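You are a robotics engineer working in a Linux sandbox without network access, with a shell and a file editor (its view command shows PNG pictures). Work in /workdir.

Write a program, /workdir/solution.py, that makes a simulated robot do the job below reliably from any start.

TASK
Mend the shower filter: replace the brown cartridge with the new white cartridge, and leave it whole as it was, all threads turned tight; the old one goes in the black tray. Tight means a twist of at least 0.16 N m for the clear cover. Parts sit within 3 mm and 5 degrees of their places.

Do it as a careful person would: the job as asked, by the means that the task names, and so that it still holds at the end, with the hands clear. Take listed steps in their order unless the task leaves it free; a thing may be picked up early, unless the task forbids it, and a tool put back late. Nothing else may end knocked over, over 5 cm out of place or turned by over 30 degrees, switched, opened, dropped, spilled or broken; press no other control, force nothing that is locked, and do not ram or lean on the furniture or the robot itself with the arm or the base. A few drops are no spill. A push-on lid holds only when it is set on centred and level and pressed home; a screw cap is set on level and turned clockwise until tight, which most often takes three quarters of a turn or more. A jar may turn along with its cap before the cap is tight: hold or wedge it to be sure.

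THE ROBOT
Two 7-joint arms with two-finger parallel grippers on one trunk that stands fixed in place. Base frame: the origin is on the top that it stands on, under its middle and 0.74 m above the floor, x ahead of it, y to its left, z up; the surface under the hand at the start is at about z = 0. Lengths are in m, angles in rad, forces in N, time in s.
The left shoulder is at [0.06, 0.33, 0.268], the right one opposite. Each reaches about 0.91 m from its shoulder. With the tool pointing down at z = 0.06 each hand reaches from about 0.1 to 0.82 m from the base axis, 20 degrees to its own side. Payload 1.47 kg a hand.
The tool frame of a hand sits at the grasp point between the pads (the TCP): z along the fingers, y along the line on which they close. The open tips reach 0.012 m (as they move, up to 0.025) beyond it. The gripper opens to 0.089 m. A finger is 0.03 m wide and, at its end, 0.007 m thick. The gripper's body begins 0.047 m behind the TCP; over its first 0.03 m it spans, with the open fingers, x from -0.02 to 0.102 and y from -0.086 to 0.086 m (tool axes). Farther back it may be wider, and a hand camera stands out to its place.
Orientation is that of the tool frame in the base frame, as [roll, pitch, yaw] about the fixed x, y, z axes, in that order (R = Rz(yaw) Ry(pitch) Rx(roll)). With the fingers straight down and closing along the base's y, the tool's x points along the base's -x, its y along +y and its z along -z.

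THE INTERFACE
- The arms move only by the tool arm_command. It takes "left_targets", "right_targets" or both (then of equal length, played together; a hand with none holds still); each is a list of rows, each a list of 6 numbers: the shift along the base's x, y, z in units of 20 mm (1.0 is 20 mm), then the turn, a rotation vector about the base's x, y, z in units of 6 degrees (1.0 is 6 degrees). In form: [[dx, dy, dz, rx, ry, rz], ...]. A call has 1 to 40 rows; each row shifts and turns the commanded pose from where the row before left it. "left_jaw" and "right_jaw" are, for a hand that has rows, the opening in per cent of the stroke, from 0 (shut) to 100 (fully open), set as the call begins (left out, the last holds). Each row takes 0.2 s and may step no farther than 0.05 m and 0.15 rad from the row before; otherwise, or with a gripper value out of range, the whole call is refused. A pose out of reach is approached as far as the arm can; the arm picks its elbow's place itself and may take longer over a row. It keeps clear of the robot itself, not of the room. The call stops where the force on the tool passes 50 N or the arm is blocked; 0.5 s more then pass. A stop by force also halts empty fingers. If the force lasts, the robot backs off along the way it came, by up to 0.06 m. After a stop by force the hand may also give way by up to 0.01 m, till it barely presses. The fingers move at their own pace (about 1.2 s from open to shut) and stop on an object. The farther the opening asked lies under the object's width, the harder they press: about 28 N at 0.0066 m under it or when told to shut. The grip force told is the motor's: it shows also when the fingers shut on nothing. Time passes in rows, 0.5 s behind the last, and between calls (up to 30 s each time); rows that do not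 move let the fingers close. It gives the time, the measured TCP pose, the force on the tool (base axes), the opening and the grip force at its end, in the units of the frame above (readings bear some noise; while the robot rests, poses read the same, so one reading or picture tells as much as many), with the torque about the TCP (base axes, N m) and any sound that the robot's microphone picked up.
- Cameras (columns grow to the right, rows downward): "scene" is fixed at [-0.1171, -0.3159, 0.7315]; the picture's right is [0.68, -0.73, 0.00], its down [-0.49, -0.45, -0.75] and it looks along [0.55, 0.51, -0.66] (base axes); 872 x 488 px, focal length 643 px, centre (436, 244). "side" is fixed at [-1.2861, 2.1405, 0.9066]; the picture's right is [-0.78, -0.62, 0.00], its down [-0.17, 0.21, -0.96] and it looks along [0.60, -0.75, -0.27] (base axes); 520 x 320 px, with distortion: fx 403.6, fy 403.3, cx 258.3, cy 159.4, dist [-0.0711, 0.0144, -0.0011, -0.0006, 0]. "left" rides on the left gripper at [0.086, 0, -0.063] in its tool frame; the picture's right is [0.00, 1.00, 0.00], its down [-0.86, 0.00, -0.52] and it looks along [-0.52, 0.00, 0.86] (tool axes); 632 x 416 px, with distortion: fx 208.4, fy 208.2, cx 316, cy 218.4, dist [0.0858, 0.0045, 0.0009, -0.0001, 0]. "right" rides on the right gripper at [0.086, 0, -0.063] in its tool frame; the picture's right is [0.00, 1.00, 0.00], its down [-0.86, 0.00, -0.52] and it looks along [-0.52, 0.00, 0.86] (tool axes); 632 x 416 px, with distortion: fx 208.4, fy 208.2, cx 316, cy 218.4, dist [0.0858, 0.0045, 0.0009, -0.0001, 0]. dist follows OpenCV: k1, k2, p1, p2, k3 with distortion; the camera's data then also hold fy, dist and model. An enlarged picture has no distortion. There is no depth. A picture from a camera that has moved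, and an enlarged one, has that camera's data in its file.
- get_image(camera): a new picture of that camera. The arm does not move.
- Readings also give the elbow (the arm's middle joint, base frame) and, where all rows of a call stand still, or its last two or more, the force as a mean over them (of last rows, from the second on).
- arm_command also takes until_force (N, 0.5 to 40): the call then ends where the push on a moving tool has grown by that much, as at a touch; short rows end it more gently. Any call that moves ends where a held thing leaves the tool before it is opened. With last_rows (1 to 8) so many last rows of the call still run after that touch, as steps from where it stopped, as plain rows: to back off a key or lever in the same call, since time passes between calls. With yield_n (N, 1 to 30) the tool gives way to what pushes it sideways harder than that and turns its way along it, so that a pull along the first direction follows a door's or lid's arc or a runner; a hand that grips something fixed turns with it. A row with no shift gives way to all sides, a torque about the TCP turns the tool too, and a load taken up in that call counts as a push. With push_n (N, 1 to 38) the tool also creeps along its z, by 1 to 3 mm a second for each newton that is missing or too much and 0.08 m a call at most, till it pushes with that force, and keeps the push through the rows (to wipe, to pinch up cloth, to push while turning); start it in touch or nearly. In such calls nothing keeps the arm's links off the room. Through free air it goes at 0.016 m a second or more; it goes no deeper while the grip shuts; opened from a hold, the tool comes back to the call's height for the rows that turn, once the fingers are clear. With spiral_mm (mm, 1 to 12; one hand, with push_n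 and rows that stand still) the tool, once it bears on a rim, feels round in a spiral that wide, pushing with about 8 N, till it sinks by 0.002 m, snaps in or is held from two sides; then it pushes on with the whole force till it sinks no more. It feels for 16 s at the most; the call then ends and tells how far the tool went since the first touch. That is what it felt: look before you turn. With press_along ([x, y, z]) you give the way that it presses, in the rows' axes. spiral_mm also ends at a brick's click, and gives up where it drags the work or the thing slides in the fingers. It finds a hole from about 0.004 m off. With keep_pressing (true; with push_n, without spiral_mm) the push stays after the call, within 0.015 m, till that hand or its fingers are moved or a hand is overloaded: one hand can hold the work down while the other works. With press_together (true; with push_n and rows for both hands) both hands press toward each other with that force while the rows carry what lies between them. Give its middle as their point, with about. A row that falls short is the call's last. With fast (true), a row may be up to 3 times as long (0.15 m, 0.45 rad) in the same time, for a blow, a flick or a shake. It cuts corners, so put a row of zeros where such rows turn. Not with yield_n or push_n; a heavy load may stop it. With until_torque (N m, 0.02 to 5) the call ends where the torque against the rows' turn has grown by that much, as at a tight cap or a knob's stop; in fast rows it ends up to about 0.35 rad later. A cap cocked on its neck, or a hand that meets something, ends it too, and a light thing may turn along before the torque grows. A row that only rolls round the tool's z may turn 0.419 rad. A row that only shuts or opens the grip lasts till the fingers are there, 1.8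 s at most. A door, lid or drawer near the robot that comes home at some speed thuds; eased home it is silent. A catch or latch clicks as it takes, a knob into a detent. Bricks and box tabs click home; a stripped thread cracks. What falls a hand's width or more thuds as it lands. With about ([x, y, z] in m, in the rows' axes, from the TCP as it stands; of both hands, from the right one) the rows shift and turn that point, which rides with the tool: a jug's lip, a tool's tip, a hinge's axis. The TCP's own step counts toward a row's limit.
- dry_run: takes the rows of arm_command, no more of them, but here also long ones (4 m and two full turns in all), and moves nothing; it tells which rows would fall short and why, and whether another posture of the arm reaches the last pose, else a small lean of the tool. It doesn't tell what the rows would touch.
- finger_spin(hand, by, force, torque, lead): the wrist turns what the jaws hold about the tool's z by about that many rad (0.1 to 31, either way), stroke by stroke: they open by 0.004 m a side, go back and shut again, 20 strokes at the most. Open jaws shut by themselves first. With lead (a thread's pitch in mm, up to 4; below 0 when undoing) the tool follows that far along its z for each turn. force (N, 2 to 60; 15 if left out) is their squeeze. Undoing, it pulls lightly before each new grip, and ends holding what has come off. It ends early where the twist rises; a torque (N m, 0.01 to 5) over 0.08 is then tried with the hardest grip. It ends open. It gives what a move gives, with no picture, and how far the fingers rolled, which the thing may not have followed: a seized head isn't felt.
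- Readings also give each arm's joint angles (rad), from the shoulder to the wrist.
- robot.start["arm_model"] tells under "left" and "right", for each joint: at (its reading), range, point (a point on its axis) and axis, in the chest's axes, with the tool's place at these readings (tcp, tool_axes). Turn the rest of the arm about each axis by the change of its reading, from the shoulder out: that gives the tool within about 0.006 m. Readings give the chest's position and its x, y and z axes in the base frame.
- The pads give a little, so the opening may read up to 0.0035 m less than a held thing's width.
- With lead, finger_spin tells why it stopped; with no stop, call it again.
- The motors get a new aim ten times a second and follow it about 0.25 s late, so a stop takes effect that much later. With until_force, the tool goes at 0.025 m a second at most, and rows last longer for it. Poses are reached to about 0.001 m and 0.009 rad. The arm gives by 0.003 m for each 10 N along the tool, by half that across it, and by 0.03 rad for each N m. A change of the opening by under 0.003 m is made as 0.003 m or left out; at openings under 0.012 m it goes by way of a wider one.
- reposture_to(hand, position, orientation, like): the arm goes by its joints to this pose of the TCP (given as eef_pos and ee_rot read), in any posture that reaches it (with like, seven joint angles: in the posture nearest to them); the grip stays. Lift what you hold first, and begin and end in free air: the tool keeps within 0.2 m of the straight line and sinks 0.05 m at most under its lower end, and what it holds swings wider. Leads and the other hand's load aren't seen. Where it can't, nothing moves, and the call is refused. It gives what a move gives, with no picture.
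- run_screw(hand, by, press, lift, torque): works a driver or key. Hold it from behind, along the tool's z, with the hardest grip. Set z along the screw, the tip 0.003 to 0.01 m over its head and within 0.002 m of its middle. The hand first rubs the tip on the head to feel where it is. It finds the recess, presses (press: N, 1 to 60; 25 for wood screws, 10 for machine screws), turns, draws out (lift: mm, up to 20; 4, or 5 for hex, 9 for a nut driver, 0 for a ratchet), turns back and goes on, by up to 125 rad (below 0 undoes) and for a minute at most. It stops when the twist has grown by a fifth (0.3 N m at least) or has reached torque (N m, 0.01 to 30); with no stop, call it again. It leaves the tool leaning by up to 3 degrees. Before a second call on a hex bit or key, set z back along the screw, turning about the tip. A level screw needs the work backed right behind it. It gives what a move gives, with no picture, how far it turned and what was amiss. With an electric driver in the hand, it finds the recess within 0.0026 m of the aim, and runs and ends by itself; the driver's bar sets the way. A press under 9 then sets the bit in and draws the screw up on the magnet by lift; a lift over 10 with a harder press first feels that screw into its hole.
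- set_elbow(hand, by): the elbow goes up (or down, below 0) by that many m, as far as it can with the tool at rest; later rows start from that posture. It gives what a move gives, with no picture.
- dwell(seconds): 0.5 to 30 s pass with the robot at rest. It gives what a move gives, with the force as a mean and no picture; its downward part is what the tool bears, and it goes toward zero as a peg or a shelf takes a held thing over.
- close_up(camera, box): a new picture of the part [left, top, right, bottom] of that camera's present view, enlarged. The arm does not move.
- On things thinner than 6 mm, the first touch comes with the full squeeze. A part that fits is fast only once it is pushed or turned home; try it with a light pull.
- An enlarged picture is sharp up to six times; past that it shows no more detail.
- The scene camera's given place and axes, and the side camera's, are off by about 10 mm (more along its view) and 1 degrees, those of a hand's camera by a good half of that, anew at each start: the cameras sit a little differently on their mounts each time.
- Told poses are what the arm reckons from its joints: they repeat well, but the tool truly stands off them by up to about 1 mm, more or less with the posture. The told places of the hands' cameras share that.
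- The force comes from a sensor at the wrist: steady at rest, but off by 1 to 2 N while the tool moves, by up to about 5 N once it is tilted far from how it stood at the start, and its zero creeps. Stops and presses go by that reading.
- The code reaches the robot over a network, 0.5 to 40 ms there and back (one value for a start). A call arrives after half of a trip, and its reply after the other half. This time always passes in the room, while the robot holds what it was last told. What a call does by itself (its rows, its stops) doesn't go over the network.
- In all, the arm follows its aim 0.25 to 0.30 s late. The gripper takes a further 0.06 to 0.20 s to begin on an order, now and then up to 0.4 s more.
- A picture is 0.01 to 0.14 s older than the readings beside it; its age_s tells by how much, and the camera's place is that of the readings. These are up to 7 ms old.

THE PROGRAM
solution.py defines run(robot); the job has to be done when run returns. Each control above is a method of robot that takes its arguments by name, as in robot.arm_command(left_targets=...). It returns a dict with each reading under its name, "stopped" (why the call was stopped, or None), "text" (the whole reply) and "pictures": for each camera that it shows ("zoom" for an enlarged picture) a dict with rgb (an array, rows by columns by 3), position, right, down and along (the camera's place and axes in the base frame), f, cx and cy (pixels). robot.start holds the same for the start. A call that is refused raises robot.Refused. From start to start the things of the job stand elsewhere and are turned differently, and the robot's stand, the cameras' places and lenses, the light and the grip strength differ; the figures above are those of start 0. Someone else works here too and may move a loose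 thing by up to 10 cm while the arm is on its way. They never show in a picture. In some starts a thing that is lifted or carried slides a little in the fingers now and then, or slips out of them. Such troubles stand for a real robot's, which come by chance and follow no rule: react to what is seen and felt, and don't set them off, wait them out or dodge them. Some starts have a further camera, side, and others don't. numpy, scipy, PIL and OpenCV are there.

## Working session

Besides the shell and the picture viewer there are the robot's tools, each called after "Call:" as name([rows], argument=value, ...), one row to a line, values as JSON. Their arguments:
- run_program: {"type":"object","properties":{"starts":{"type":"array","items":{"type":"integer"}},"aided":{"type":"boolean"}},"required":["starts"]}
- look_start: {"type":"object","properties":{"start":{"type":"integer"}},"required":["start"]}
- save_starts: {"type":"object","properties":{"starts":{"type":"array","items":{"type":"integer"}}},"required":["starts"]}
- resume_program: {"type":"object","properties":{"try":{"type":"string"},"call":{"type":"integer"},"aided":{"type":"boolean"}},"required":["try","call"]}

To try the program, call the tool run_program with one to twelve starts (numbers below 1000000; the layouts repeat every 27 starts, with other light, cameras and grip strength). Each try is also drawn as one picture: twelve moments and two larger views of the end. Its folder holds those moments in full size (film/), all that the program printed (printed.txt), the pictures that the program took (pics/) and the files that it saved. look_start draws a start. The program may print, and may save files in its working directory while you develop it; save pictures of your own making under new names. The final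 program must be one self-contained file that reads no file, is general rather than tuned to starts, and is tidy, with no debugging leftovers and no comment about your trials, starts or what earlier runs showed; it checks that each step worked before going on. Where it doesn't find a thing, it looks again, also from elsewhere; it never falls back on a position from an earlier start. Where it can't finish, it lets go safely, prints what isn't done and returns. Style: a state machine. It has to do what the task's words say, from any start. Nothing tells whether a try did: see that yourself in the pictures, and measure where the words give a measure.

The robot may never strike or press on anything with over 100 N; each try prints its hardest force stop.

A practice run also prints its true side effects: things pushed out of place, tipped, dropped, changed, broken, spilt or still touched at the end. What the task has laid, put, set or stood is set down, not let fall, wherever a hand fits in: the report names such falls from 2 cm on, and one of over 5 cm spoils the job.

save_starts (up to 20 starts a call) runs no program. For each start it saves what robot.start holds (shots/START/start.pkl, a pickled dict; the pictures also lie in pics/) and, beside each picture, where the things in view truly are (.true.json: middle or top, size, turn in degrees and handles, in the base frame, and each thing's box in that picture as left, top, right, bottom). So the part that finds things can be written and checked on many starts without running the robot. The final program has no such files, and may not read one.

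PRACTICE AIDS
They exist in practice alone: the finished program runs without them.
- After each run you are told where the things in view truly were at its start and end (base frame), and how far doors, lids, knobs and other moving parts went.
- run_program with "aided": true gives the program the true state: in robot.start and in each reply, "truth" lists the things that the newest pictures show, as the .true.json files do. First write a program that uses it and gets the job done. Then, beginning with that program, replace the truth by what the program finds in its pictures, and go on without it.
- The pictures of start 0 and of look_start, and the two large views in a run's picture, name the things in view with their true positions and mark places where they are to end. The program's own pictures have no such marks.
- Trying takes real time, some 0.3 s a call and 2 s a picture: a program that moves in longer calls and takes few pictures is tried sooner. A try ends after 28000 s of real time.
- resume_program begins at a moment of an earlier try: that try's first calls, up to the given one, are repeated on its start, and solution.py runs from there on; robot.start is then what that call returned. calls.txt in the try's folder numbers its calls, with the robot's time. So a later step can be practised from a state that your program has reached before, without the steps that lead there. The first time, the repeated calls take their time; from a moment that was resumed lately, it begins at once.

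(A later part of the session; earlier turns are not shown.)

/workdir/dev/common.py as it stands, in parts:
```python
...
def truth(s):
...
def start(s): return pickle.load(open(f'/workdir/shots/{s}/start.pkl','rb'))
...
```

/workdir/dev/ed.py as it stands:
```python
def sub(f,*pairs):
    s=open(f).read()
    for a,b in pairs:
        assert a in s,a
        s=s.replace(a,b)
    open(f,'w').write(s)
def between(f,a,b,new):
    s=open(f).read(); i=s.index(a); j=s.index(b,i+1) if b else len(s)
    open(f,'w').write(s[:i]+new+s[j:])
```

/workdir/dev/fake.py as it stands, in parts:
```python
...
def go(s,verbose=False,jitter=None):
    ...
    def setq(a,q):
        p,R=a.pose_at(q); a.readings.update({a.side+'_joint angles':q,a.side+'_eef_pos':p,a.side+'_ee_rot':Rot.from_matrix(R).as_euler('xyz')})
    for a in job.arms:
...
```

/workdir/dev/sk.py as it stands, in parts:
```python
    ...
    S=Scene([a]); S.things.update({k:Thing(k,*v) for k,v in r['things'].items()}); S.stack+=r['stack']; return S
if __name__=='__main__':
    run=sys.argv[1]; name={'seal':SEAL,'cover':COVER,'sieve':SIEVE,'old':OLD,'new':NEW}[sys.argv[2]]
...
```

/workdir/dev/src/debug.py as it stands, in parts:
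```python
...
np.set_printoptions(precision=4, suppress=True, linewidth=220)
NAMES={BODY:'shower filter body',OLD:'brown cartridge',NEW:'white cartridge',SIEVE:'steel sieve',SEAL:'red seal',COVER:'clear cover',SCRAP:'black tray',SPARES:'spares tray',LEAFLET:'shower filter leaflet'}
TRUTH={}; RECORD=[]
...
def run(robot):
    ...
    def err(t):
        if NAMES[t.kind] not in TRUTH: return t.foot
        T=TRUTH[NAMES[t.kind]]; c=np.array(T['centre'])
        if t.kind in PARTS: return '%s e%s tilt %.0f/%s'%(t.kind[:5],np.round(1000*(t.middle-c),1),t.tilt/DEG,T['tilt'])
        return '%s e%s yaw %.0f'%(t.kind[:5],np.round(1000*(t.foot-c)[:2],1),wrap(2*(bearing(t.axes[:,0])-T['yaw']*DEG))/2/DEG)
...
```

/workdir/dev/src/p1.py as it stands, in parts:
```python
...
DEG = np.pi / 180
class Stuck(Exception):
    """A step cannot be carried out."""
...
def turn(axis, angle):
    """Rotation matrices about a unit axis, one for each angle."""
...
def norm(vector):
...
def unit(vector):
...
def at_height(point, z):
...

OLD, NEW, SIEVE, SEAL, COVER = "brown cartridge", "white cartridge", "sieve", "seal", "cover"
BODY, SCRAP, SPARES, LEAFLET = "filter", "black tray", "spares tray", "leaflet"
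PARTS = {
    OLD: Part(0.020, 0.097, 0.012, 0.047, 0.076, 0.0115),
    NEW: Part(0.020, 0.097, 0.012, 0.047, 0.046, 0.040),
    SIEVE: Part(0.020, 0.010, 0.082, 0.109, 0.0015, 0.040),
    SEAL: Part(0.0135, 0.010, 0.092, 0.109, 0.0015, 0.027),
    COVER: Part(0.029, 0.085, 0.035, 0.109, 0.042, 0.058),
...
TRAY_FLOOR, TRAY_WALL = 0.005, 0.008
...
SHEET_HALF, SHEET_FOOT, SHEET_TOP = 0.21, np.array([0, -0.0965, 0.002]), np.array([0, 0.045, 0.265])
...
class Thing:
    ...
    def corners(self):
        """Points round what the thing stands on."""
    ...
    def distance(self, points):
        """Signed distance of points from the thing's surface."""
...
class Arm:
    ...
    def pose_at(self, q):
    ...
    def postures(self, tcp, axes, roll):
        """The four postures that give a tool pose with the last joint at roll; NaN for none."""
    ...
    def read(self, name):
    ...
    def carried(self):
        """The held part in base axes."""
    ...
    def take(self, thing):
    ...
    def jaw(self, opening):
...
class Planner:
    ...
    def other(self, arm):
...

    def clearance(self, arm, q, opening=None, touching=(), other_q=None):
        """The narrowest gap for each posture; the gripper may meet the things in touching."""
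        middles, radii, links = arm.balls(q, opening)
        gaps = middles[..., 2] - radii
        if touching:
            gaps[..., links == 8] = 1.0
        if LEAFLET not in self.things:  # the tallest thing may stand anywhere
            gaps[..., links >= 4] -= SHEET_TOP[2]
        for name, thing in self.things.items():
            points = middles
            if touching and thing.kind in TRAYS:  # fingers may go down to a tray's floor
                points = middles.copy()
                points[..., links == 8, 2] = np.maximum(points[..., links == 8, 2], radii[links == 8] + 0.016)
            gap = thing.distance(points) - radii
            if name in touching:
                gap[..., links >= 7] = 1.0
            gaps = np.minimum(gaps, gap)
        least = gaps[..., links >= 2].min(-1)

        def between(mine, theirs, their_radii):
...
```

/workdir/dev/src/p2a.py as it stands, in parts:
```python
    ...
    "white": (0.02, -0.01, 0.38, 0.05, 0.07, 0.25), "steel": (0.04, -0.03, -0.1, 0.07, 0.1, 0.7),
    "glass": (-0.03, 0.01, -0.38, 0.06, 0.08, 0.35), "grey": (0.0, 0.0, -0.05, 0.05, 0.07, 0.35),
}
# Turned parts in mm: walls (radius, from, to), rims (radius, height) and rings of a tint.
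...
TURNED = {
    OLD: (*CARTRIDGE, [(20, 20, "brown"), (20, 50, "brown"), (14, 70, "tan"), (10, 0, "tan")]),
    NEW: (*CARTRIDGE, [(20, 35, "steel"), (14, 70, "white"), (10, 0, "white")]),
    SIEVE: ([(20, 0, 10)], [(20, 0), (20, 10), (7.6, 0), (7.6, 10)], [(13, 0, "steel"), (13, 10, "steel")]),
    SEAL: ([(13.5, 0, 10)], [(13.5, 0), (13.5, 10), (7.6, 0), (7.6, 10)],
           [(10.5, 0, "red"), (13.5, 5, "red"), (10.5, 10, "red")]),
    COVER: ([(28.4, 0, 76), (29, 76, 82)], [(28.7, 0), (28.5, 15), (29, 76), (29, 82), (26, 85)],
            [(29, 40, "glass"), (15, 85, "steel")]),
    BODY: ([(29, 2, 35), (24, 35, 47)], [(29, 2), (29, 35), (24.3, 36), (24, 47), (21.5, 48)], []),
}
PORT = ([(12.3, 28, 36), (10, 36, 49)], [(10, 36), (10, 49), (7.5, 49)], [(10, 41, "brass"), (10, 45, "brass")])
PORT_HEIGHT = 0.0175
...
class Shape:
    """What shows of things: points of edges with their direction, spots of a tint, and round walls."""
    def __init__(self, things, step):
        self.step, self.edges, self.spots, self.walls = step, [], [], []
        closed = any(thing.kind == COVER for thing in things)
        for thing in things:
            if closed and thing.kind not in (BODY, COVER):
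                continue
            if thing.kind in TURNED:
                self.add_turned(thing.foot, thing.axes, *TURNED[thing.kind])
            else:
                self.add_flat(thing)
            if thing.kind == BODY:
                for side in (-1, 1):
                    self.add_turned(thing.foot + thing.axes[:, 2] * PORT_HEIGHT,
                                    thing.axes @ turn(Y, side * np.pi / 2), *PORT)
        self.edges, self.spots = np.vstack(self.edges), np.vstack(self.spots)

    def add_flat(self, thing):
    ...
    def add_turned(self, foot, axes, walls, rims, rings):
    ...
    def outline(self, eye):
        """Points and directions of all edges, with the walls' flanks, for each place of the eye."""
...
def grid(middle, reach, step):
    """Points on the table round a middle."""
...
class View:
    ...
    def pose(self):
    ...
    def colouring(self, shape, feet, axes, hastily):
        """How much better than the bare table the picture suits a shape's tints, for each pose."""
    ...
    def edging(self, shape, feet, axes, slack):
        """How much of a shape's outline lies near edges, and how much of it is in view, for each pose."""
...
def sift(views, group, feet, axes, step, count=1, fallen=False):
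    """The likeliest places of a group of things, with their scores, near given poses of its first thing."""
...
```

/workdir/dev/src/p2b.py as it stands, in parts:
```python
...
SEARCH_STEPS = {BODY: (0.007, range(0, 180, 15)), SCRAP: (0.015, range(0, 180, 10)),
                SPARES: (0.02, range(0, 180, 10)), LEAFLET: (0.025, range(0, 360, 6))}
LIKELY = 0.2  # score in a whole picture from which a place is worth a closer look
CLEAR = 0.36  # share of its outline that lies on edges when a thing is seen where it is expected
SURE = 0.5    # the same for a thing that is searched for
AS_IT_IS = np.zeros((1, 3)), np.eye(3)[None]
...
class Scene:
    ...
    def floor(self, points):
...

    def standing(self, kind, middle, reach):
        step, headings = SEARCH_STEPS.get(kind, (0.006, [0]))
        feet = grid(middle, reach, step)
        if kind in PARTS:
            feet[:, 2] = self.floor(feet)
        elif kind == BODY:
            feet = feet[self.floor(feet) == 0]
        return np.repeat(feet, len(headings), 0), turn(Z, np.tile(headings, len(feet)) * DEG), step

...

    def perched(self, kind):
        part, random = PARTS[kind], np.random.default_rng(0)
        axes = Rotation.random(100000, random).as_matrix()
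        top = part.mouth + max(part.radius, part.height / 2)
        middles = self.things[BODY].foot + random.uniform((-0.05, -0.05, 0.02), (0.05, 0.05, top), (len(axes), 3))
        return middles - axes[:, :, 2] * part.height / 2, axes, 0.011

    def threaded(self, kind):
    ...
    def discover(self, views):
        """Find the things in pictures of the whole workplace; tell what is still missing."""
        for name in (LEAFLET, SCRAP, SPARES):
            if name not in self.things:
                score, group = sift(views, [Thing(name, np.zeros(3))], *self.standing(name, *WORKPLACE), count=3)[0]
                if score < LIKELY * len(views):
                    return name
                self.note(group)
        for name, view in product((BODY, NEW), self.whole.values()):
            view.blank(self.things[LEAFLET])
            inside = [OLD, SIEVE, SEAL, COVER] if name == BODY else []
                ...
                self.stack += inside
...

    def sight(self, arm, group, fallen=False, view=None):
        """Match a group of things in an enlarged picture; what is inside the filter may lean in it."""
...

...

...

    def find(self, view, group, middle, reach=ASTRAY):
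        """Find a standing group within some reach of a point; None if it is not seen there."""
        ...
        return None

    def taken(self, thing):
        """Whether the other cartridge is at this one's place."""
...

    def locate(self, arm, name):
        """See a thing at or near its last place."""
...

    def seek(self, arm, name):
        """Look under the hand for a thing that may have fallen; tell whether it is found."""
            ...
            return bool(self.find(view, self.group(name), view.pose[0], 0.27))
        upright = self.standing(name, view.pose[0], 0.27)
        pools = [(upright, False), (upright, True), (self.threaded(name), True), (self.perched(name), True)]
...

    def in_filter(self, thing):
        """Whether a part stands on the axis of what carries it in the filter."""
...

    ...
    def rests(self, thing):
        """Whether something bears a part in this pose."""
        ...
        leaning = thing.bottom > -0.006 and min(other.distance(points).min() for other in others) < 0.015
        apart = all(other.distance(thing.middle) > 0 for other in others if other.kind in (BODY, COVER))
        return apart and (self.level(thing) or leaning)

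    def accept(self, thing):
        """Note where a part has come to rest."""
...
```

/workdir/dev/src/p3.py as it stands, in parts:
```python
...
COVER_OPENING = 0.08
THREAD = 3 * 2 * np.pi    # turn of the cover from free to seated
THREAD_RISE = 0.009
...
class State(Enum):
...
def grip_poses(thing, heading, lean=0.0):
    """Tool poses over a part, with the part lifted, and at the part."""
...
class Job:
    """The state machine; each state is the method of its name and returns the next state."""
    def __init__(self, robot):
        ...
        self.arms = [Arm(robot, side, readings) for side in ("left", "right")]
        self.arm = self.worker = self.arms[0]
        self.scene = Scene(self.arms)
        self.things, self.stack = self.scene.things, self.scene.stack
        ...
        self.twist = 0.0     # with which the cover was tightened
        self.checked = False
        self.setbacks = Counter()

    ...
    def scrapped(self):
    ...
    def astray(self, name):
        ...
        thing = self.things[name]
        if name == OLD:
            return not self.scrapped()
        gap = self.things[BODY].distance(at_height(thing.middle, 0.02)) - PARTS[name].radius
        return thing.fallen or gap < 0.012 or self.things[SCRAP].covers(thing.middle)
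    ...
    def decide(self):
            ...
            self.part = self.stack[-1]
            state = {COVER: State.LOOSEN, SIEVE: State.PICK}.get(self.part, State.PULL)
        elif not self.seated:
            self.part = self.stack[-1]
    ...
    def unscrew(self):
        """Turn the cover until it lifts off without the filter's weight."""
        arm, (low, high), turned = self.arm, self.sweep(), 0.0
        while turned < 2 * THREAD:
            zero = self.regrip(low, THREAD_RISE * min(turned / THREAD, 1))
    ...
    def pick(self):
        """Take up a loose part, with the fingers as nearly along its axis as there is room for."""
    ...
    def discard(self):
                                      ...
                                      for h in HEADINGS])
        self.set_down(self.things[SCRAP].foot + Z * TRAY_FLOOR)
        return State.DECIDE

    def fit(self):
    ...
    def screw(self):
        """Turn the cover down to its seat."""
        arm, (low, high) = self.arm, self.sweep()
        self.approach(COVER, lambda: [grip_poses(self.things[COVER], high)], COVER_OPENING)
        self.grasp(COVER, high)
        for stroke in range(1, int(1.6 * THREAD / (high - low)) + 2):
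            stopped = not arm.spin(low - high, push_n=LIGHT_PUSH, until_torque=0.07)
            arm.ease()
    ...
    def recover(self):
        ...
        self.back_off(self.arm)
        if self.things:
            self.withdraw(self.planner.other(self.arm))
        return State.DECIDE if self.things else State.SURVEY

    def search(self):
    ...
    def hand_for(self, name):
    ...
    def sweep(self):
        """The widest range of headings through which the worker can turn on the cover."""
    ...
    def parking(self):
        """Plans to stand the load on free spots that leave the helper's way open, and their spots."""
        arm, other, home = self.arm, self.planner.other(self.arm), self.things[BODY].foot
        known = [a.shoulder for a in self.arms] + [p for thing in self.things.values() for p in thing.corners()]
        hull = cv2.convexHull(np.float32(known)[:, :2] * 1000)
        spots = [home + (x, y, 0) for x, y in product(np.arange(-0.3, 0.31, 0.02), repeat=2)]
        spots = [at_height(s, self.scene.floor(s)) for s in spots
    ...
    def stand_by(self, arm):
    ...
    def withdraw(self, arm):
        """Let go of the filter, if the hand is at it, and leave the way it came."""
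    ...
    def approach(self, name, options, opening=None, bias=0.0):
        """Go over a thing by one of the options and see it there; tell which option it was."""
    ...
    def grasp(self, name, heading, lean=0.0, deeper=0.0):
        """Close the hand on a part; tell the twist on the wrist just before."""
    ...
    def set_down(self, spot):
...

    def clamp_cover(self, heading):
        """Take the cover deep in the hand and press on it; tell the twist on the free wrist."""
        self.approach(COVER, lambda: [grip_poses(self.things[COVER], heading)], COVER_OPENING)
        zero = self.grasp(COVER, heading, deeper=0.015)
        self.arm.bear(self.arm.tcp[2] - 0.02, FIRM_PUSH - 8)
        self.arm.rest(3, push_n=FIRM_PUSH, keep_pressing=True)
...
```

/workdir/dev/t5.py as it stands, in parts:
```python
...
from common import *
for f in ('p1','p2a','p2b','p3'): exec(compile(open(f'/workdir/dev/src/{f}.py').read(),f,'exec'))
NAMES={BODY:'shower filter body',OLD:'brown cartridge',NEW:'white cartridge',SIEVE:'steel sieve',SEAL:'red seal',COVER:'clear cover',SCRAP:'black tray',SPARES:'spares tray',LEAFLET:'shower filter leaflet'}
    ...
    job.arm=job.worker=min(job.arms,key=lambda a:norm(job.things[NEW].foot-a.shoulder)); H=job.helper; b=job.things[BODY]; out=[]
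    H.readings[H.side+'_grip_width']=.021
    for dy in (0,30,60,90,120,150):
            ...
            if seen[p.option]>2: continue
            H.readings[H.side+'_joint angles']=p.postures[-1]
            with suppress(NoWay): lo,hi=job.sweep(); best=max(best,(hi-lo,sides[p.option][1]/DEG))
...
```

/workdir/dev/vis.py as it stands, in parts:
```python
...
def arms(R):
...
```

```bash
cd /workdir/dev && cat > e.py <<'E'
from ed import *
sub('src/p1.py',
("""        if LEAFLET not in self.things:  # the tallest thing may stand anywhere
            gaps[..., links >= 4] -= SHEET_TOP[2]
""","""        if LEAFLET not in self.things:  # the tallest thing may stand anywhere
            gaps[..., links >= 4] -= SHEET_TOP[2]
        sides = self.landmarks()[:, 1]  # and others as tall may stand beside the workplace
        inside = np.minimum(middles[..., 1] - sides.min(), sides.max() - middles[..., 1]) + 0.14
        gaps = np.minimum(gaps, np.hypot(*np.maximum([inside, middles[..., 2] - SHEET_TOP[2]], 0)) - radii)
"""),
("""    def clearance(self, arm, q,""","""    def landmarks(self):
        \"\"\"Points that span the part of the table which is known.\"\"\"
        return np.array([arm.shoulder for arm in self.arms] + [p for thing in self.things.values() for p in thing.corners()])

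    def clearance(self, arm, q,"""))
sub('src/p2a.py',
(""""glass": (-0.03, 0.01, -0.38, 0.06, 0.08, 0.35), "grey": (0.0, 0.0, -0.05, 0.05, 0.07, 0.35),
""",""""glass": (-0.03, 0.01, -0.38, 0.06, 0.08, 0.35), "blue": (-0.12, 0.06, -0.35, 0.07, 0.05, 0.4),
    "grey": (0.0, 0.0, -0.05, 0.05, 0.07, 0.35),
"""),
("""[(28.7, 0), (28.5, 15), (29, 76), (29, 82), (26, 85)],
            [(29, 40, "glass"), (15, 85, "steel")]),
""","""[(25, 0), (28.7, 0), (28.5, 15), (29, 76), (29, 82), (26, 85)],
            [(29, 25, "blue"), (29, 55, "blue"), (15, 85, "steel")]),
"""),
("""PORT = (""","""FULL_COVER = (*TURNED[COVER][:2], [(29, 40, "glass"), (15, 85, "steel")])
PORT = ("""),
("""        closed = any(thing.kind == COVER for thing in things)
        for thing in things:
            if closed and thing.kind not in (BODY, COVER):
                continue
            if thing.kind in TURNED:
                self.add_turned(thing.foot, thing.axes, *TURNED[thing.kind])
            else:
                self.add_flat(thing)
""","""        closed = {BODY, COVER} <= {thing.kind for thing in things}
        for thing in things:
            if thing.kind not in TURNED:
                self.add_flat(thing)
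            elif closed and thing.kind == COVER:
                self.add_turned(thing.foot, thing.axes, *FULL_COVER)
            elif not closed or thing.kind == BODY:
                self.add_turned(thing.foot, thing.axes, *TURNED[thing.kind])
"""))
sub('src/p3.py',
("""        known = [a.shoulder for a in self.arms] + [p for thing in self.things.values() for p in thing.corners()]
        hull = cv2.convexHull(np.float32(known)[:, :2] * 1000)
""","""        hull = cv2.convexHull(np.float32(self.planner.landmarks()[:, :2] * 1000))
"""),
("""        self.arm = self.worker = self.arms[0]
        self.scene""","""        self.arm, self.worker = self.arms[0], None
        self.scene"""),
("""        if self.things:
            self.withdraw(self.planner.other(self.arm))
        return State.DECIDE if self.things else State.SURVEY
""","""        if not self.worker:
            return State.SURVEY
        self.withdraw(self.planner.other(self.arm))
        return State.DECIDE
"""),
("""        self.checked = False
""","""        self.discarded = self.checked = False
"""),
("""        if name == OLD:
            return not self.scrapped()
""","""        if name == OLD:  # one that has fallen into its tray is still set down there properly
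            return not self.scrapped() or not self.discarded and self.setbacks[State.PICK, OLD] < 2
"""),
("""        self.set_down(self.things[SCRAP].foot + Z * TRAY_FLOOR)
""","""        self.set_down(self.things[SCRAP].foot + Z * TRAY_FLOOR)
        self.discarded = True
"""),
("""            state = {COVER: State.LOOSEN, SIEVE: State.PICK}.get(self.part, State.PULL)
""","""            state = {COVER: State.LOOSEN if self.seated else State.UNSCREW, SIEVE: State.PICK}.get(self.part, State.PULL)
"""),
("""        arm, (low, high), turned = self.arm, self.sweep(), 0.0
""","""        arm, (low, high) = self.arm, self.sweep()
        if not self.seated:
            self.take_cover(low)
        turned = THREAD * min((self.things[COVER].foot[2] - PARTS[COVER].seat) / THREAD_RISE, 1)
"""),
("""        self.approach(COVER, lambda: [grip_poses(self.things[COVER], high)], COVER_OPENING)
        self.grasp(COVER, high)
""","""        self.take_cover(high)
"""),
("""    def clamp_cover(self, heading):
        \"\"\"Take the cover deep in the hand and press on it; tell the twist on the free wrist.\"\"\"
        self.approach(COVER, lambda: [grip_poses(self.things[COVER], heading)], COVER_OPENING)
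        zero = self.grasp(COVER, heading, deeper=0.015)
""","""    def take_cover(self, heading, deeper=0.0):
        self.approach(COVER, lambda: [grip_poses(self.things[COVER], heading)], COVER_OPENING)
        return self.grasp(COVER, heading, deeper=deeper)

    def clamp_cover(self, heading):
        \"\"\"Take the cover deep in the hand and press on it; tell the twist on the free wrist.\"\"\"
        zero = self.take_cover(heading, deeper=0.015)
"""))
E
python3 e.py; python3 sk.py 026_start23 cover 106 356 | cut -c1-110; python3 sk.py 026_start23 cover 117 373 | cut -c1-110
```

```text
106 [0.394, 0.073, 0.029] 90 [0.331  0.1461 0.3428]
  0.41 [0.3948 0.0591 0.0425] 0 (array([0.1165]), array([1.])) [0.4362]
  0.39 [0.418  0.0597 0.0425] 0 (array([0.0329]), array([1.])) [0.4405]
  0.36 [0.4293 0.0789 0.0425] 0 (array([0.129]), array([1.])) [0.291]
  0.61 [0.4057 0.0592 0.0299] 38 (array([0.2773]), array([1.])) [0.4733]
  0.59 [0.4063 0.0671 0.043 ] 26 (array([0.2396]), array([1.])) [0.469]
  0.57 [0.3968 0.0805 0.0476] 19 (array([0.3373]), array([1.])) [0.4214]
  1.19 [0.397  0.0786 0.0464] 166 (array([0.48]), array([1.])) [0.8843]
  1.05 [0.3953 0.0731 0.0091] 93 (array([0.4909]), array([1.])) [0.6876]
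  1.04 [0.3935 0.0722 0.023 ] 91 (array([0.5036]), array([1.])) [0.6481]
356 [0.33, 0.231, 0.029] 90 [0.4644 0.1476 0.3425]
  0.49 [0.3147 0.2425 0.0425] 0 (array([0.1777]), array([1.])) [0.4647]
  0.48 [0.3006 0.2445 0.0425] 0 (array([0.1235]), array([1.])) [0.3963]
  0.45 [0.3215 0.2402 0.0425] 0 (array([0.201]), array([1.])) [0.4197]
  0.68 [0.312  0.2418 0.03  ] 13 (array([0.2938]), array([1.])) [0.4881]
  0.63 [0.3081 0.2424 0.0267] 12 (array([0.2916]), array([1.])) [0.4877]
  0.60 [0.3214 0.2383 0.037 ] 16 (array([0.2685]), array([1.])) [0.4776]
  1.23 [0.3278 0.2275 0.0462] 156 (array([0.5274]), array([1.])) [0.86]
  1.04 [0.3236 0.2368 0.0155] 87 (array([0.4541]), array([1.])) [0.6309]
  1.04 [0.3248 0.2364 0.0127] 86 (array([0.4532]), array([1.])) [0.6329]
117 [0.394, 0.073, 0.029] 90 [0.4308 0.0653 0.3422]
  0.46 [0.3601 0.065  0.0425] 0 (array([0.0937]), array([1.])) [0.4237]
  0.45 [0.3499 0.0693 0.0425] 0 (array([0.1783]), array([1.])) [0.3247]
  0.42 [0.3723 0.0745 0.0425] 0 (array([0.1993]), array([1.])) [0.3819]
  0.64 [0.3767 0.0729 0.0467] 24 (array([0.2538]), array([1.])) [0.4857]
  0.62 [0.3502 0.0782 0.0525] 9 (array([0.3292]), array([1.])) [0.4632]
  0.61 [0.2666 0.1497 0.0616] 29 (array([0.7155]), array([1.])) [0.1817]
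  1.17 [0.39   0.0703 0.023 ] 172 (array([0.5052]), array([1.])) [0.7912]
  1.03 [ 0.3898  0.0789 -0.0017] 102 (array([0.4098]), array([1.])) [0.7395]
  0.97 [0.3912 0.0745 0.0175] 95 (array([0.4752]), array([1.])) [0.6367]
373 [0.33, 0.231, 0.029] 90 [0.1515 0.2591 0.3426]
  0.62 [0.336  0.2325 0.0425] 0 (array([0.3109]), array([1.])) [0.5066]
  0.56 [0.3304 0.2334 0.0425] 0 (array([0.3531]), array([1.])) [0.3719]
  0.51 [0.3438 0.2323 0.0425] 0 (array([0.2318]), array([1.])) [0.487]
  0.66 [0.3371 0.2325 0.0349] 6 (array([0.3556]), array([1.])) [0.4582]
  0.66 [0.3365 0.233  0.0356] 21 (array([0.3204]), array([1.])) [0.5098]
  0.65 [0.3331 0.2327 0.0433] 4 (array([0.3466]), array([1.])) [0.4584]
  1.04 [0.334  0.2333 0.0402] 170 (array([0.3404]), array([1.])) [0.8222]
  0.92 [0.3362 0.2286 0.0168] 118 (array([0.4196]), array([1.])) [0.5868]
  0.90 [0.3314 0.2261 0.0253] 94 (array([0.4569]), array([1.])) [0.5649]
```

View /workdir/dev/m.png

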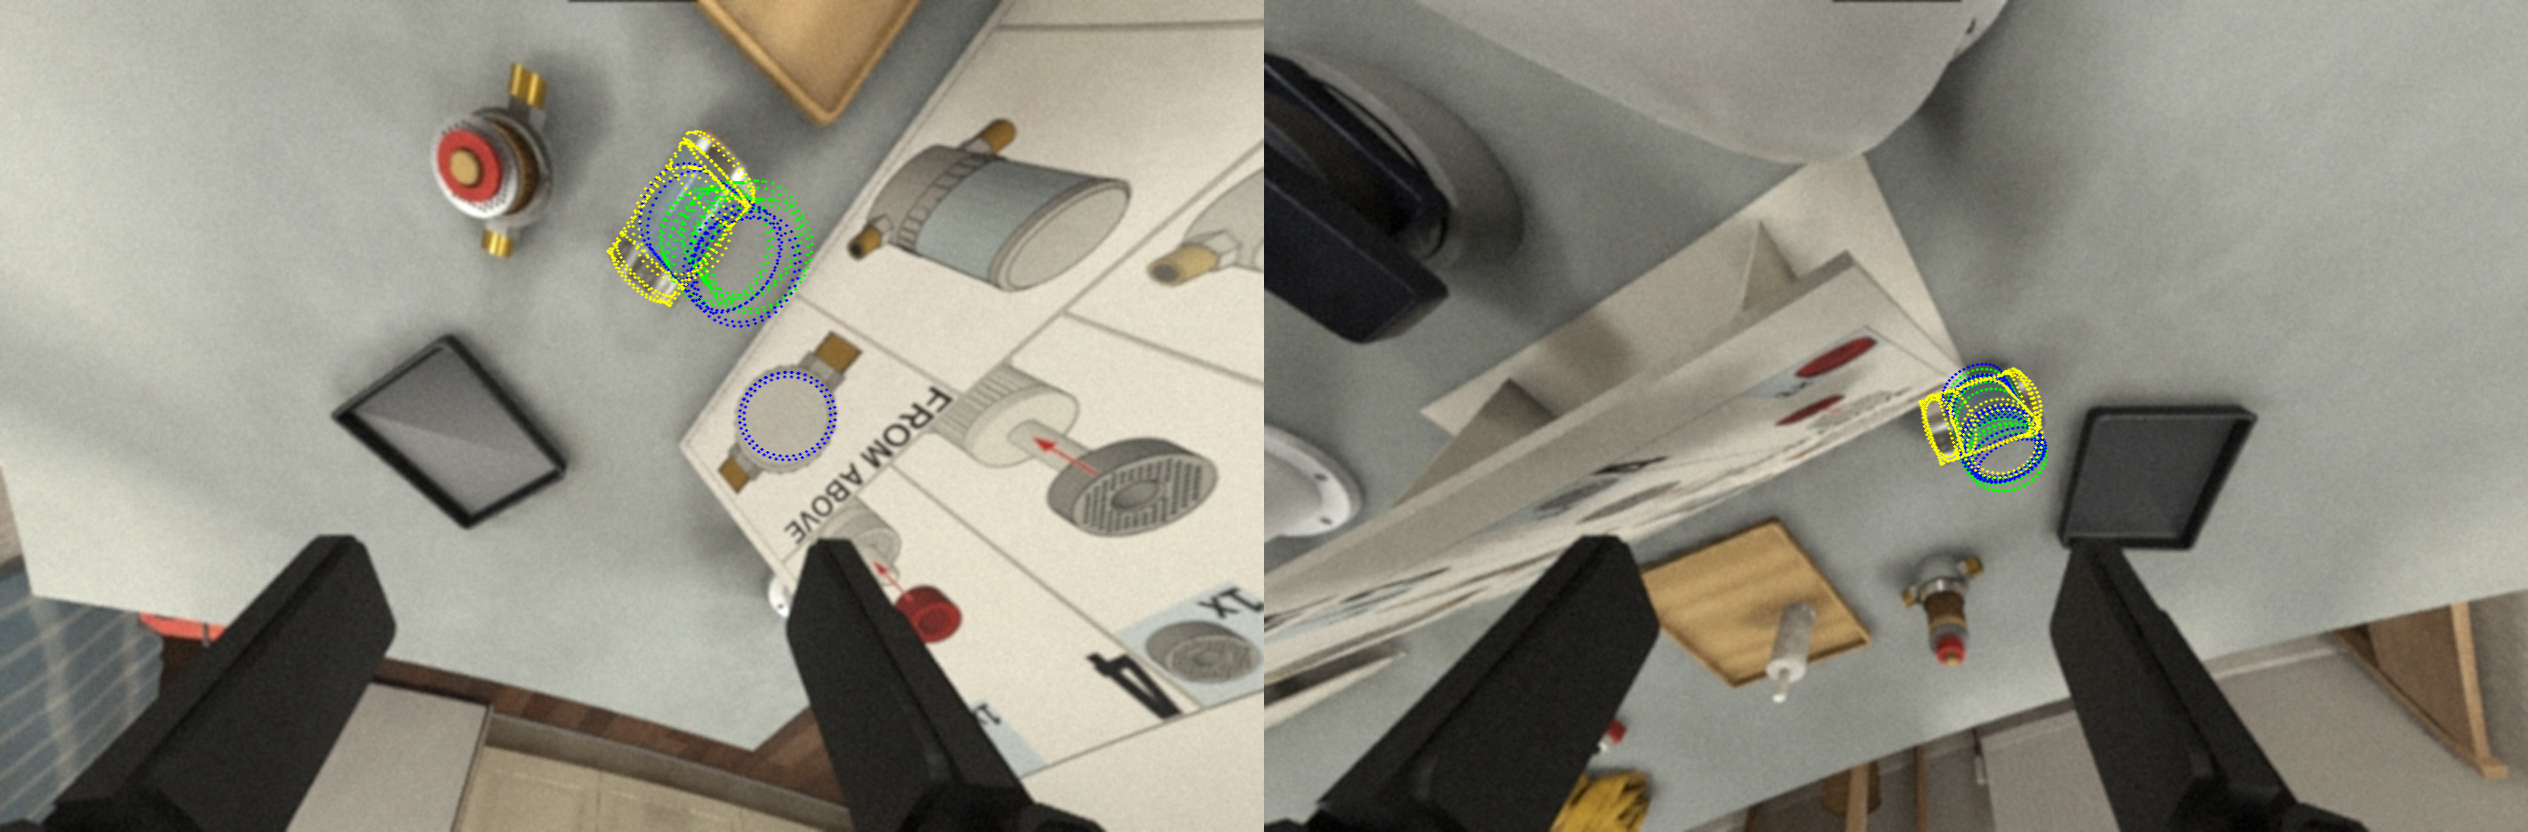

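```bash
cd /workdir/dev && cat > e.py <<'E'
from ed import *
between('src/p2b.py','    def standing(self, kind, middle, reach):','    def perched(self, kind):','''    def resting(self, kind, middle, reach, tilt=0):
        step, headings = (0.009, range(0, 360, 15)) if tilt == 90 else SEARCH_STEPS.get(kind, (0.006, [0]))
        feet = np.repeat(grid(middle, reach, step), len(headings), 0)
        feet = feet[self.floor(feet) == 0] if kind == BODY else feet
        axes = turn(Z, np.resize(headings, len(feet)) * DEG) @ turn(Y, tilt * DEG)
        if kind in PARTS:
            feet[:, 2] = self.floor(feet) - Thing(kind, np.zeros(3), axes[0]).bottom
        return feet, axes, step

''')
between('src/p2b.py','        upright = self.standing(name, view.pose[0], 0.27)','    def in_filter(self, thing):','''        pools = [(self.resting(name, view.pose[0], 0.27, tilt), askew)
                 for tilt, askew in ((0, False), (90, False), (180, False), (0, True), (90, True))]
        found = []
        for pool, askew in pools + [(self.threaded(name), True), (self.perched(name), True)]:
            for score, group in sift([view], self.group(name), *pool, count=3, askew=askew):
                if score > LIKELY and self.credible(view, group[0]):
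                    sighting = self.sight(arm, group, askew)
                    if sighting.fit > CLEAR:
                        sighting = self.sight(arm, sighting.group, askew, sighting.view)
                    if sighting.fit > SURE + 0.1 * askew and self.rests(sighting.group[0]):
                        found.append((sighting.fit + score / 5 - 0.1 * askew, sighting.group[0]))
        if found:
            self.accept(max(found, key=lambda pair: pair[0])[1])
        return bool(found)

    def credible(self, view, thing):
        """Whether a picture shows enough of a part in this pose to tell it from other things."""
        shape = Shape([thing], 0.008)
        if self.taken(thing) or view.edging(shape, *AS_IT_IS, 0.005)[1] < 0.8:
            return False
        if thing.kind == SIEVE:  # seen edge on, it is like any pair of lines
            return abs(unit(thing.middle - view.pose[0]) @ thing.axes[:, 2]) > 0.3
        return thing.kind == NEW or view.colouring(shape, *AS_IT_IS, hastily=False) > 0.1 or self.in_filter(thing)

''')
s=open('src/p2b.py').read().replace('self.standing(','self.resting(')
a=s.index('    def sight('); b=s.index('    def find(')
s=s[:a]+s[a:b].replace('fallen','askew')+s[b:]
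a=s.index('    def locate('); b=s.index('    def seek(')
s=s[:a]+s[a:b].replace('fallen','askew')+s[b:]
s=s.replace("if other.kind in (BODY, COVER))","if other.kind in (BODY, COVER, LEAFLET))")
open('src/p2b.py','w').write(s)
s=open('src/p2a.py').read().replace('fallen','askew'); open('src/p2a.py','w').write(s)
E
python3 e.py; grep -n "fallen\|askew" src/p2*.py | cut -c1-150; sed -n 112,162p ../runs/026_start20/log.txt | grep -E "V " | cut -c1-100
```

```text
src/p2a.py:286:def sift(views, group, feet, axes, step, count=1, askew=False):
src/p2a.py:304:        for width in np.repeat([1.0, 0.5, 0.25], 1 + askew):
src/p2a.py:305:            nudges = np.vstack([np.zeros(6), random.normal(0, 0.6 * width, (200 if askew else 80, 6))])
src/p2a.py:306:            nudges *= (step, step, step * askew, 0.2 * askew, 0.2 * askew, 0.12)
src/p2b.py:107:    def sight(self, arm, group, askew=False, view=None):
src/p2b.py:117:        height, tilt = (0.006, 0.1) if askew else (0.0007, 0.005) if arm.calibrated else (0.005, 0.015)
src/p2b.py:119:        return Sighting(fit, view, placed(offsets)[0], placed(offsets * (1, 1, askew, askew, askew, 1, 1, 1)))
src/p2b.py:153:        first, askew = group[0], group[0].tilt > 0.01
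src/p2b.py:154:        for reach in () if askew else (0.015, ASTRAY) if name in TURNED else (ASTRAY,):
src/p2b.py:158:        sighting = self.sight(arm, group, askew) if name in TURNED else None
src/p2b.py:159:        if not sighting or sighting.fit < CLEAR + 0.1 * askew:
src/p2b.py:165:        """Look under the hand for a thing that may have fallen; tell whether it is found."""
src/p2b.py:169:        pools = [(self.resting(name, view.pose[0], 0.27, tilt), askew)
src/p2b.py:170:                 for tilt, askew in ((0, False), (90, False), (180, False), (0, True), (90, True))]
src/p2b.py:172:        for pool, askew in pools + [(self.threaded(name), True), (self.perched(name), True)]:
src/p2b.py:173:            for score, group in sift([view], self.group(name), *pool, count=3, askew=askew):
src/p2b.py:175:                    sighting = self.sight(arm, group, askew)
src/p2b.py:177:                        sighting = self.sight(arm, sighting.group, askew, sighting.view)
src/p2b.py:178:                    if sighting.fit > SURE + 0.1 * askew and self.rests(sighting.group[0]):
src/p2b.py:179:                        found.append((sighting.fit + score / 5 - 0.1 * askew, sighting.group[0]))
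src/p2b.py:196:        return (not thing.fallen and part.seat - 0.004 < thing.foot[2] < part.mouth + 0.004
src/p2b.py:218:        elif self.level(thing) and not thing.fallen:
      V sift 8281 0.39 0.36 0.25 cover e[ -1.4   5.3 -44.5] tilt 0/0
      V sight fit 0.35 cover e[ -0.1   1.1 -44.5] tilt 0/0 
      V sight fit 0.39 cover e[  1.8  -2.4 -44.5] tilt 0/0 
      V sight fit 0.38 cover e[  1.7  -2.4 -44.5] tilt 0/0 
      V sight fit 0.17 cover e[ 36.   44.6 -44.5] tilt 0/0 
      V sift 8281 0.48 0.42 0.39 cover e[  2.2   0.5 -40.4] tilt 9/0
      V sight fit 0.37 cover e[  3.6  -3.4 -42.3] tilt 12/0 
      V sight fit 0.37 cover e[  4.8  -3.7 -44.1] tilt 14/0 
      V sight fit 0.42 cover e[  1.1  -0.8 -60.2] tilt 1/0 
      V sight fit 0.44 cover e[  3.1  -3.8 -59.9] tilt 6/0 
      V sight fit 0.32 cover e[  2.8  -7.6 -35.3] tilt 2/0 
      V sift 26 0.57 0.50 0.43 cover e[ 1.  -1.5 -4.1] tilt 1/0
      V sight fit 0.83 cover e[ 0.5 -0.1 -0.7] tilt 0/0 
      V sight fit 0.83 cover e[ 0.5 -0.1 -0.7] tilt 0/0 
      V sight fit 0.77 cover e[ 1.1 -0.8 -1.2] tilt 1/0 
      V sight fit 0.82 cover e[ 0.5 -0.2 -0.7] tilt 0/0 
      V sight fit 0.83 cover e[ 0.4 -0.2 -0.7] tilt 0/0 
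      V sight fit 0.82 cover e[ 0.5 -0.2 -0.7] tilt 0/0 
      V sift 100000 0.88 0.65 0.54 cover e[ -9.   10.1 -44.2] tilt 169/0
      V sight fit 0.45 cover e[ -7.3   6.1 -40.5] tilt 169/0 
      V sight fit 0.23 cover e[ -7.5   6.3 -38. ] tilt 169/0 
      V sight fit 0.56 cover e[  1.8  -4.  -57.6] tilt 173/0 
      V sight fit 0.54 cover e[  1.9  -5.  -61.6] tilt 173/0 
      V sight fit 0.33 cover e[ 38.3  54.2 -50.6] tilt 69/0 
      V sift 93025 0.84 0.69 0.56 cover e[ -6.6   9.  -49.3] tilt 169/0
      V sight fit 0.52 cover e[ -6.7   5.4 -48.7] tilt 169/0 
      V sight fit 0.47 cover e[ -6.3   5.2 -50.4] tilt 169/0 
      V sight fit 0.31 cover e[ 36.   63.1 -44.9] tilt 166/0 
      V sight fit 0.22 cover e[ 40.2  35.1 -75.3] tilt 85/0 
```

```bash
cd /workdir/dev && cat > e.py <<'E'
from ed import *
sub('src/p2b.py',("return thing.kind == NEW or view.colouring(shape, *AS_IT_IS, hastily=False) > 0.1 or self.in_filter(thing)","return thing.kind in (NEW, COVER) or view.colouring(shape, *AS_IT_IS, hastily=False) > 0.1"))
E
python3 e.py; cat > t6.py <<'E'
import sys,types,time
from common import *
for f in ('p1','p2a','p2b','p3'): exec(compile(open(f'/workdir/dev/src/{f}.py').read(),f,'exec'))
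np.set_printoptions(precision=3,suppress=True,linewidth=200)
NAMES={BODY:'shower filter body',OLD:'brown cartridge',NEW:'white cartridge',SIEVE:'steel sieve',SEAL:'red seal',COVER:'clear cover',SCRAP:'black tray',SPARES:'spares tray',LEAFLET:'shower filter leaflet'}
def put(a,q):
    tcp,ax=a.pose_at(q); a.readings.update({a.side+'_joint angles':q,a.side+'_eef_pos':tcp,a.side+'_ee_rot':Rotation.from_matrix(ax).as_euler('xyz')})
def mkjob(s):
    T=truth(s); job=Job(types.SimpleNamespace(start=start(s),Refused=KeyError))
    def tt(k):
        t=T.get(NAMES[k]) or T[NAMES[BODY]]; c=np.array(t['centre'])
        if k in PARTS: return Thing(k,at_height(c,.005 if k==NEW else PARTS[k].seat))
        return Thing(k,at_height(c,0),turn(Z,t['yaw']*DEG))
    job.things.update({k:tt(k) for k in NAMES}); job.stack[:]=[OLD,SIEVE,SEAL,COVER]
    job.arm=job.worker=min(job.arms,key=lambda a:norm(job.things[NEW].foot-a.shoulder))
    job.path=[]
    def swing(a,q): job.path.append(np.abs(q-a.joints).max()); put(a,q); return True
    job.planner.swing=swing; t0=job.planner.travel
    def travel(a,plans): job.n=len(plans); job.plan=t0(a,plans); return job.plan
    job.planner.travel=travel; job.scene.locate=lambda *a:None
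    for a in job.arms: a.jaw=lambda o,a=a:a.readings.update({a.side+'_grip_width':o}); job.stand_by(a)
    def grasp(name,h,lean=0,deeper=0): job.lean=lean; put(job.arm,job.plan.postures[-1]); job.arm.jaw(job.things[name].grip_width)
    def lift(name): job.arm.take(job.things.pop(name)); put(job.arm,job.plan.postures[1])
    job.grasp,job.lift=grasp,lift
    return job
if __name__=='__main__':
  rng=np.random.default_rng(1); C=Counter()
  for i in range(int(sys.argv[1])):
    s=rng.integers(27); job=mkjob(s); name=[COVER,NEW,OLD][i%3]; P=PARTS[name]
    b=job.things[BODY].foot; job.things.pop(name); job.stack[:]=[OLD,SIEVE,SEAL] if name==COVER else []
    for k in (OLD,SIEVE,SEAL,COVER):
        if k not in job.stack: job.things.pop(k,0)
    def pose(m,h):
        ax=turn(Z,h)@turn(Y,np.pi/2); return Thing(name,at_height(m,job.scene.floor(m)+P.radius)-ax[:,2]*P.height/2,ax)
    def free(t):
        pts=Shape([t],0.004).outline(t.middle+Z)[0]; pts=np.vstack([pts,Shape([t],0.004).outline(t.middle+Z+t.axes[:,1])[0],Shape([t],0.004).outline(t.middle+Z-t.axes[:,1])[0]])
        return min(o.distance(pts).min() for o in job.things.values())>-0.0005
    while True:
        m=b+np.r_[rng.normal(0,.09,2),0]; h=rng.uniform(0,7); t=pose(m,h)
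        if free(t) and m[0]>0.1: break
    side=t.axes[:,1]*rng.choice([-1,1]); hit=False
    for _ in range(int(rng.exponential(30))):
        if not free(pose(m+side*.002,h)): hit=True; break
        m=m+side*.002
    t=job.things[name]=pose(m,h); job.part=name; res=[]
    job.arm=job.hand_for(name); job.path=[]; T=time.time()
    try:
        for rep in range(3):
            st='pick'; job.pick(); res.append('pick %.0f cost %.0f'%(job.lean/DEG,job.plan.cost))
            if name==OLD: break
            st='park'; plans,spots=job.parking(); p=job.planner.travel(job.arm,plans); put(job.arm,p.postures[-1]); c=job.things[name]=job.arm.carried(); job.arm.load=None; put(job.arm,p.postures[1])
            res.append('tilt %.0f'%(c.tilt/DEG))
            if not c.fallen: break
        else: raise Stuck('never upright')
        C['ok',rep]+=1
    except Stuck as e: res.append('FAIL %s %s %d'%(st,e,job.n)); C[st,name]+=1
    if 'FAIL' in res[-1] or rep or len(sys.argv)>2: print(s,name[:5],t.middle,'%.0f'%(h/DEG),hit,res,'path %.1f'%sum(job.path),'%.0fs'%(time.time()-T),flush=True)
  print(C)
E
timeout 550 python3 t6.py 90
```

```text
12 cover [0.236 0.122 0.029] 111 False ['pick -5 cost 13', 'tilt 90', 'pick -35 cost 10', 'tilt 0'] path 7.3 5s
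8 white [0.396 0.367 0.025] 250 True ['pick 0 cost 24', 'tilt 90', 'pick -45 cost 8', 'tilt 0'] path 5.3 3s
14 white [0.339 0.048 0.02 ] 189 False ['pick -25 cost 13', 'tilt 90', 'pick -55 cost 6', 'tilt 0'] path 6.6 3s
24 cover [0.295 0.052 0.029] 332 False ['pick 0 cost 23', 'FAIL park the hands cannot both get at the filter 28'] path 1.4 0s
1 white [ 0.603 -0.065  0.02 ] 85 True ['pick -25 cost 11', 'tilt 90', 'pick -45 cost 8', 'tilt 0'] path 4.8 3s
23 cover [0.635 0.128 0.029] 29 False ['pick 0 cost 14', 'FAIL park the hands cannot both get at the filter 51'] path 1.3 0s
24 white [0.303 0.11  0.02 ] 151 True ['pick -10 cost 14', 'tilt 90', 'pick -10 cost 11', 'tilt 90', 'pick -10 cost 11', 'tilt 90', 'FAIL park never upright 1432'] path 1.6 4s
23 brown [0.476 0.002 0.02 ] 201 False ['FAIL pick the left arm has no clear way 0'] path 0.0 0s
19 cover [0.464 0.013 0.029] 310 False ['pick -35 cost 12', 'tilt 90', 'pick -55 cost 7', 'tilt 0'] path 7.1 6s
22 white [0.116 0.071 0.02 ] 382 False ['pick -30 cost 11', 'tilt 90', 'pick -40 cost 8', 'tilt 0'] path 6.7 3s
17 white [0.401 0.002 0.02 ] 297 True ['FAIL pick the left arm has no clear way 0'] path 0.0 0s
6 cover [0.305 0.176 0.029] 351 True ['pick 10 cost 17', 'tilt 90', 'pick -55 cost 9', 'tilt 0'] path 7.1 5s
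17 white [0.35  0.058 0.02 ] 37 True ['FAIL pick the left arm has no clear way 0'] path 0.0 0s
26 cover [0.261 0.126 0.029] 111 True ['pick -10 cost 12', 'FAIL park the hands cannot both get at the filter 86'] path 1.5 0s
13 white [0.447 0.046 0.02 ] 64 True ['pick 0 cost 23', 'tilt 90', 'pick 25 cost 11', 'tilt 0'] path 3.5 3s
26 cover [0.285 0.099 0.029] 191 False ['pick 0 cost 15', 'FAIL park the hands cannot both get at the filter 72'] path 1.3 0s
7 white [0.355 0.161 0.02 ] 115 True ['pick -15 cost 12', 'tilt 90', 'pick -45 cost 8', 'tilt 0'] path 8.7 3s
26 white [0.335 0.25  0.025] 222 True ['pick 5 cost 23', 'tilt 90', 'pick -5 cost 12', 'tilt 90', 'pick -5 cost 12', 'tilt 90', 'FAIL park never upright 1797'] path 2.6 5s
3 cover [0.298 0.134 0.029] 146 True ['pick 0 cost 17', 'FAIL park the hands cannot both get at the filter 80'] path 1.2 0s
15 white [0.352 0.064 0.02 ] 373 False ['pick -35 cost 9', 'tilt 90', 'pick -40 cost 8', 'tilt 0'] path 6.2 3s
2 cover [0.216 0.169 0.029] 102 False ['pick 5 cost 15', 'tilt 90', 'pick 0 cost 14', 'tilt 90', 'pick -5 cost 13', 'tilt 90', 'FAIL park never upright 1532'] path 5.0 7s
5 cover [0.285 0.047 0.029] 91 False ['pick -35 cost 28', 'tilt 90', 'pick -25 cost 17', 'tilt 90', 'pick -15 cost 16', 'tilt 90', 'FAIL park never upright 564'] path 5.3 7s
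26 white [0.07  0.085 0.02 ] 143 False ['FAIL pick the left arm has no clear way 0'] path 0.0 0s
4 cover [0.384 0.053 0.029] 202 True ['pick 0 cost 15', 'tilt 90', 'pick -50 cost 8', 'tilt 0'] path 9.5 3s
17 white [0.229 0.197 0.02 ] 148 True ['FAIL pick the left arm has no clear way 0'] path 0.0 0s
2 white [ 0.364 -0.18   0.02 ] 14 False ['pick -25 cost 11', 'tilt 90', 'pick -35 cost 9', 'tilt 90', 'pick -45 cost 8', 'tilt 0'] path 12.9 5s
14 cover [0.111 0.011 0.029] 363 False ['pick -30 cost 11', 'tilt 90', 'pick -40 cost 9', 'tilt 0'] path 7.2 4s
2 white [0.214 0.148 0.02 ] 64 False ['pick -35 cost 11', 'tilt 90', 'pick -45 cost 8', 'tilt 0'] path 10.1 3s
23 cover [0.326 0.16  0.029] 384 True ['pick -30 cost 10', 'tilt 90', 'pick -50 cost 7', 'tilt 0'] path 11.5 2s
10 white [0.328 0.062 0.02 ] 194 True ['pick 0 cost 14', 'tilt 90', 'pick -20 cost 12', 'tilt 90', 'pick -40 cost 8', 'tilt 0'] path 7.9 5s
24 cover [0.158 0.074 0.029] 138 False ['pick -10 cost 22', 'FAIL park the hands cannot both get at the filter 9'] path 1.7 0s
3 cover [0.172 0.049 0.029] 349 True ['pick -5 cost 19', 'FAIL park the hands cannot both get at the filter 60'] path 1.6 1s
13 brown [0.303 0.033 0.02 ] 366 True ['FAIL pick the left arm has no clear way 0'] path 0.0 0s
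3 cover [0.107 0.03  0.029] 181 False ['pick 0 cost 16', 'FAIL park the hands cannot both get at the filter 80'] path 1.9 0s
13 white [ 0.414 -0.001  0.02 ] 373 True ['pick -30 cost 19', 'tilt 90', 'pick -35 cost 9', 'tilt 90', 'pick -35 cost 9', 'tilt 90', 'FAIL park never upright 1346'] path 5.0 5s
12 white [ 0.387 -0.054  0.025] 309 True ['FAIL pick the left arm has no clear way 0'] path 0.0 0s
23 cover [0.677 0.063 0.029] 336 False ['pick -5 cost 15', 'FAIL park the hands cannot both get at the filter 24'] path 1.6 1s
13 white [0.378 0.025 0.02 ] 114 False ['pick -10 cost 14', 'tilt 90', 'pick -10 cost 12', 'tilt 90', 'pick -10 cost 12', 'tilt 90', 'FAIL park never upright 2723'] path 2.6 5s
14 white [0.179 0.04  0.02 ] 107 False ['pick -10 cost 12', 'tilt 90', 'pick -10 cost 11', 'tilt 90', 'pick -10 cost 11', 'tilt 90', 'FAIL park never upright 1689'] path 2.6 4s
20 cover [0.45  0.051 0.029] 46 True ['pick -20 cost 13', 'tilt 90', 'pick -20 cost 10', 'tilt 90', 'pick -20 cost 10', 'tilt 90', 'FAIL park never upright 1229'] path 4.5 7s
Counter({('ok', 0): 50, ('ok', 1): 14, ('park', 'cover'): 12, ('park', 'white cartridge'): 5, ('pick', 'white cartridge'): 5, ('pick', 'brown cartridge'): 2, ('ok', 2): 2})
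```

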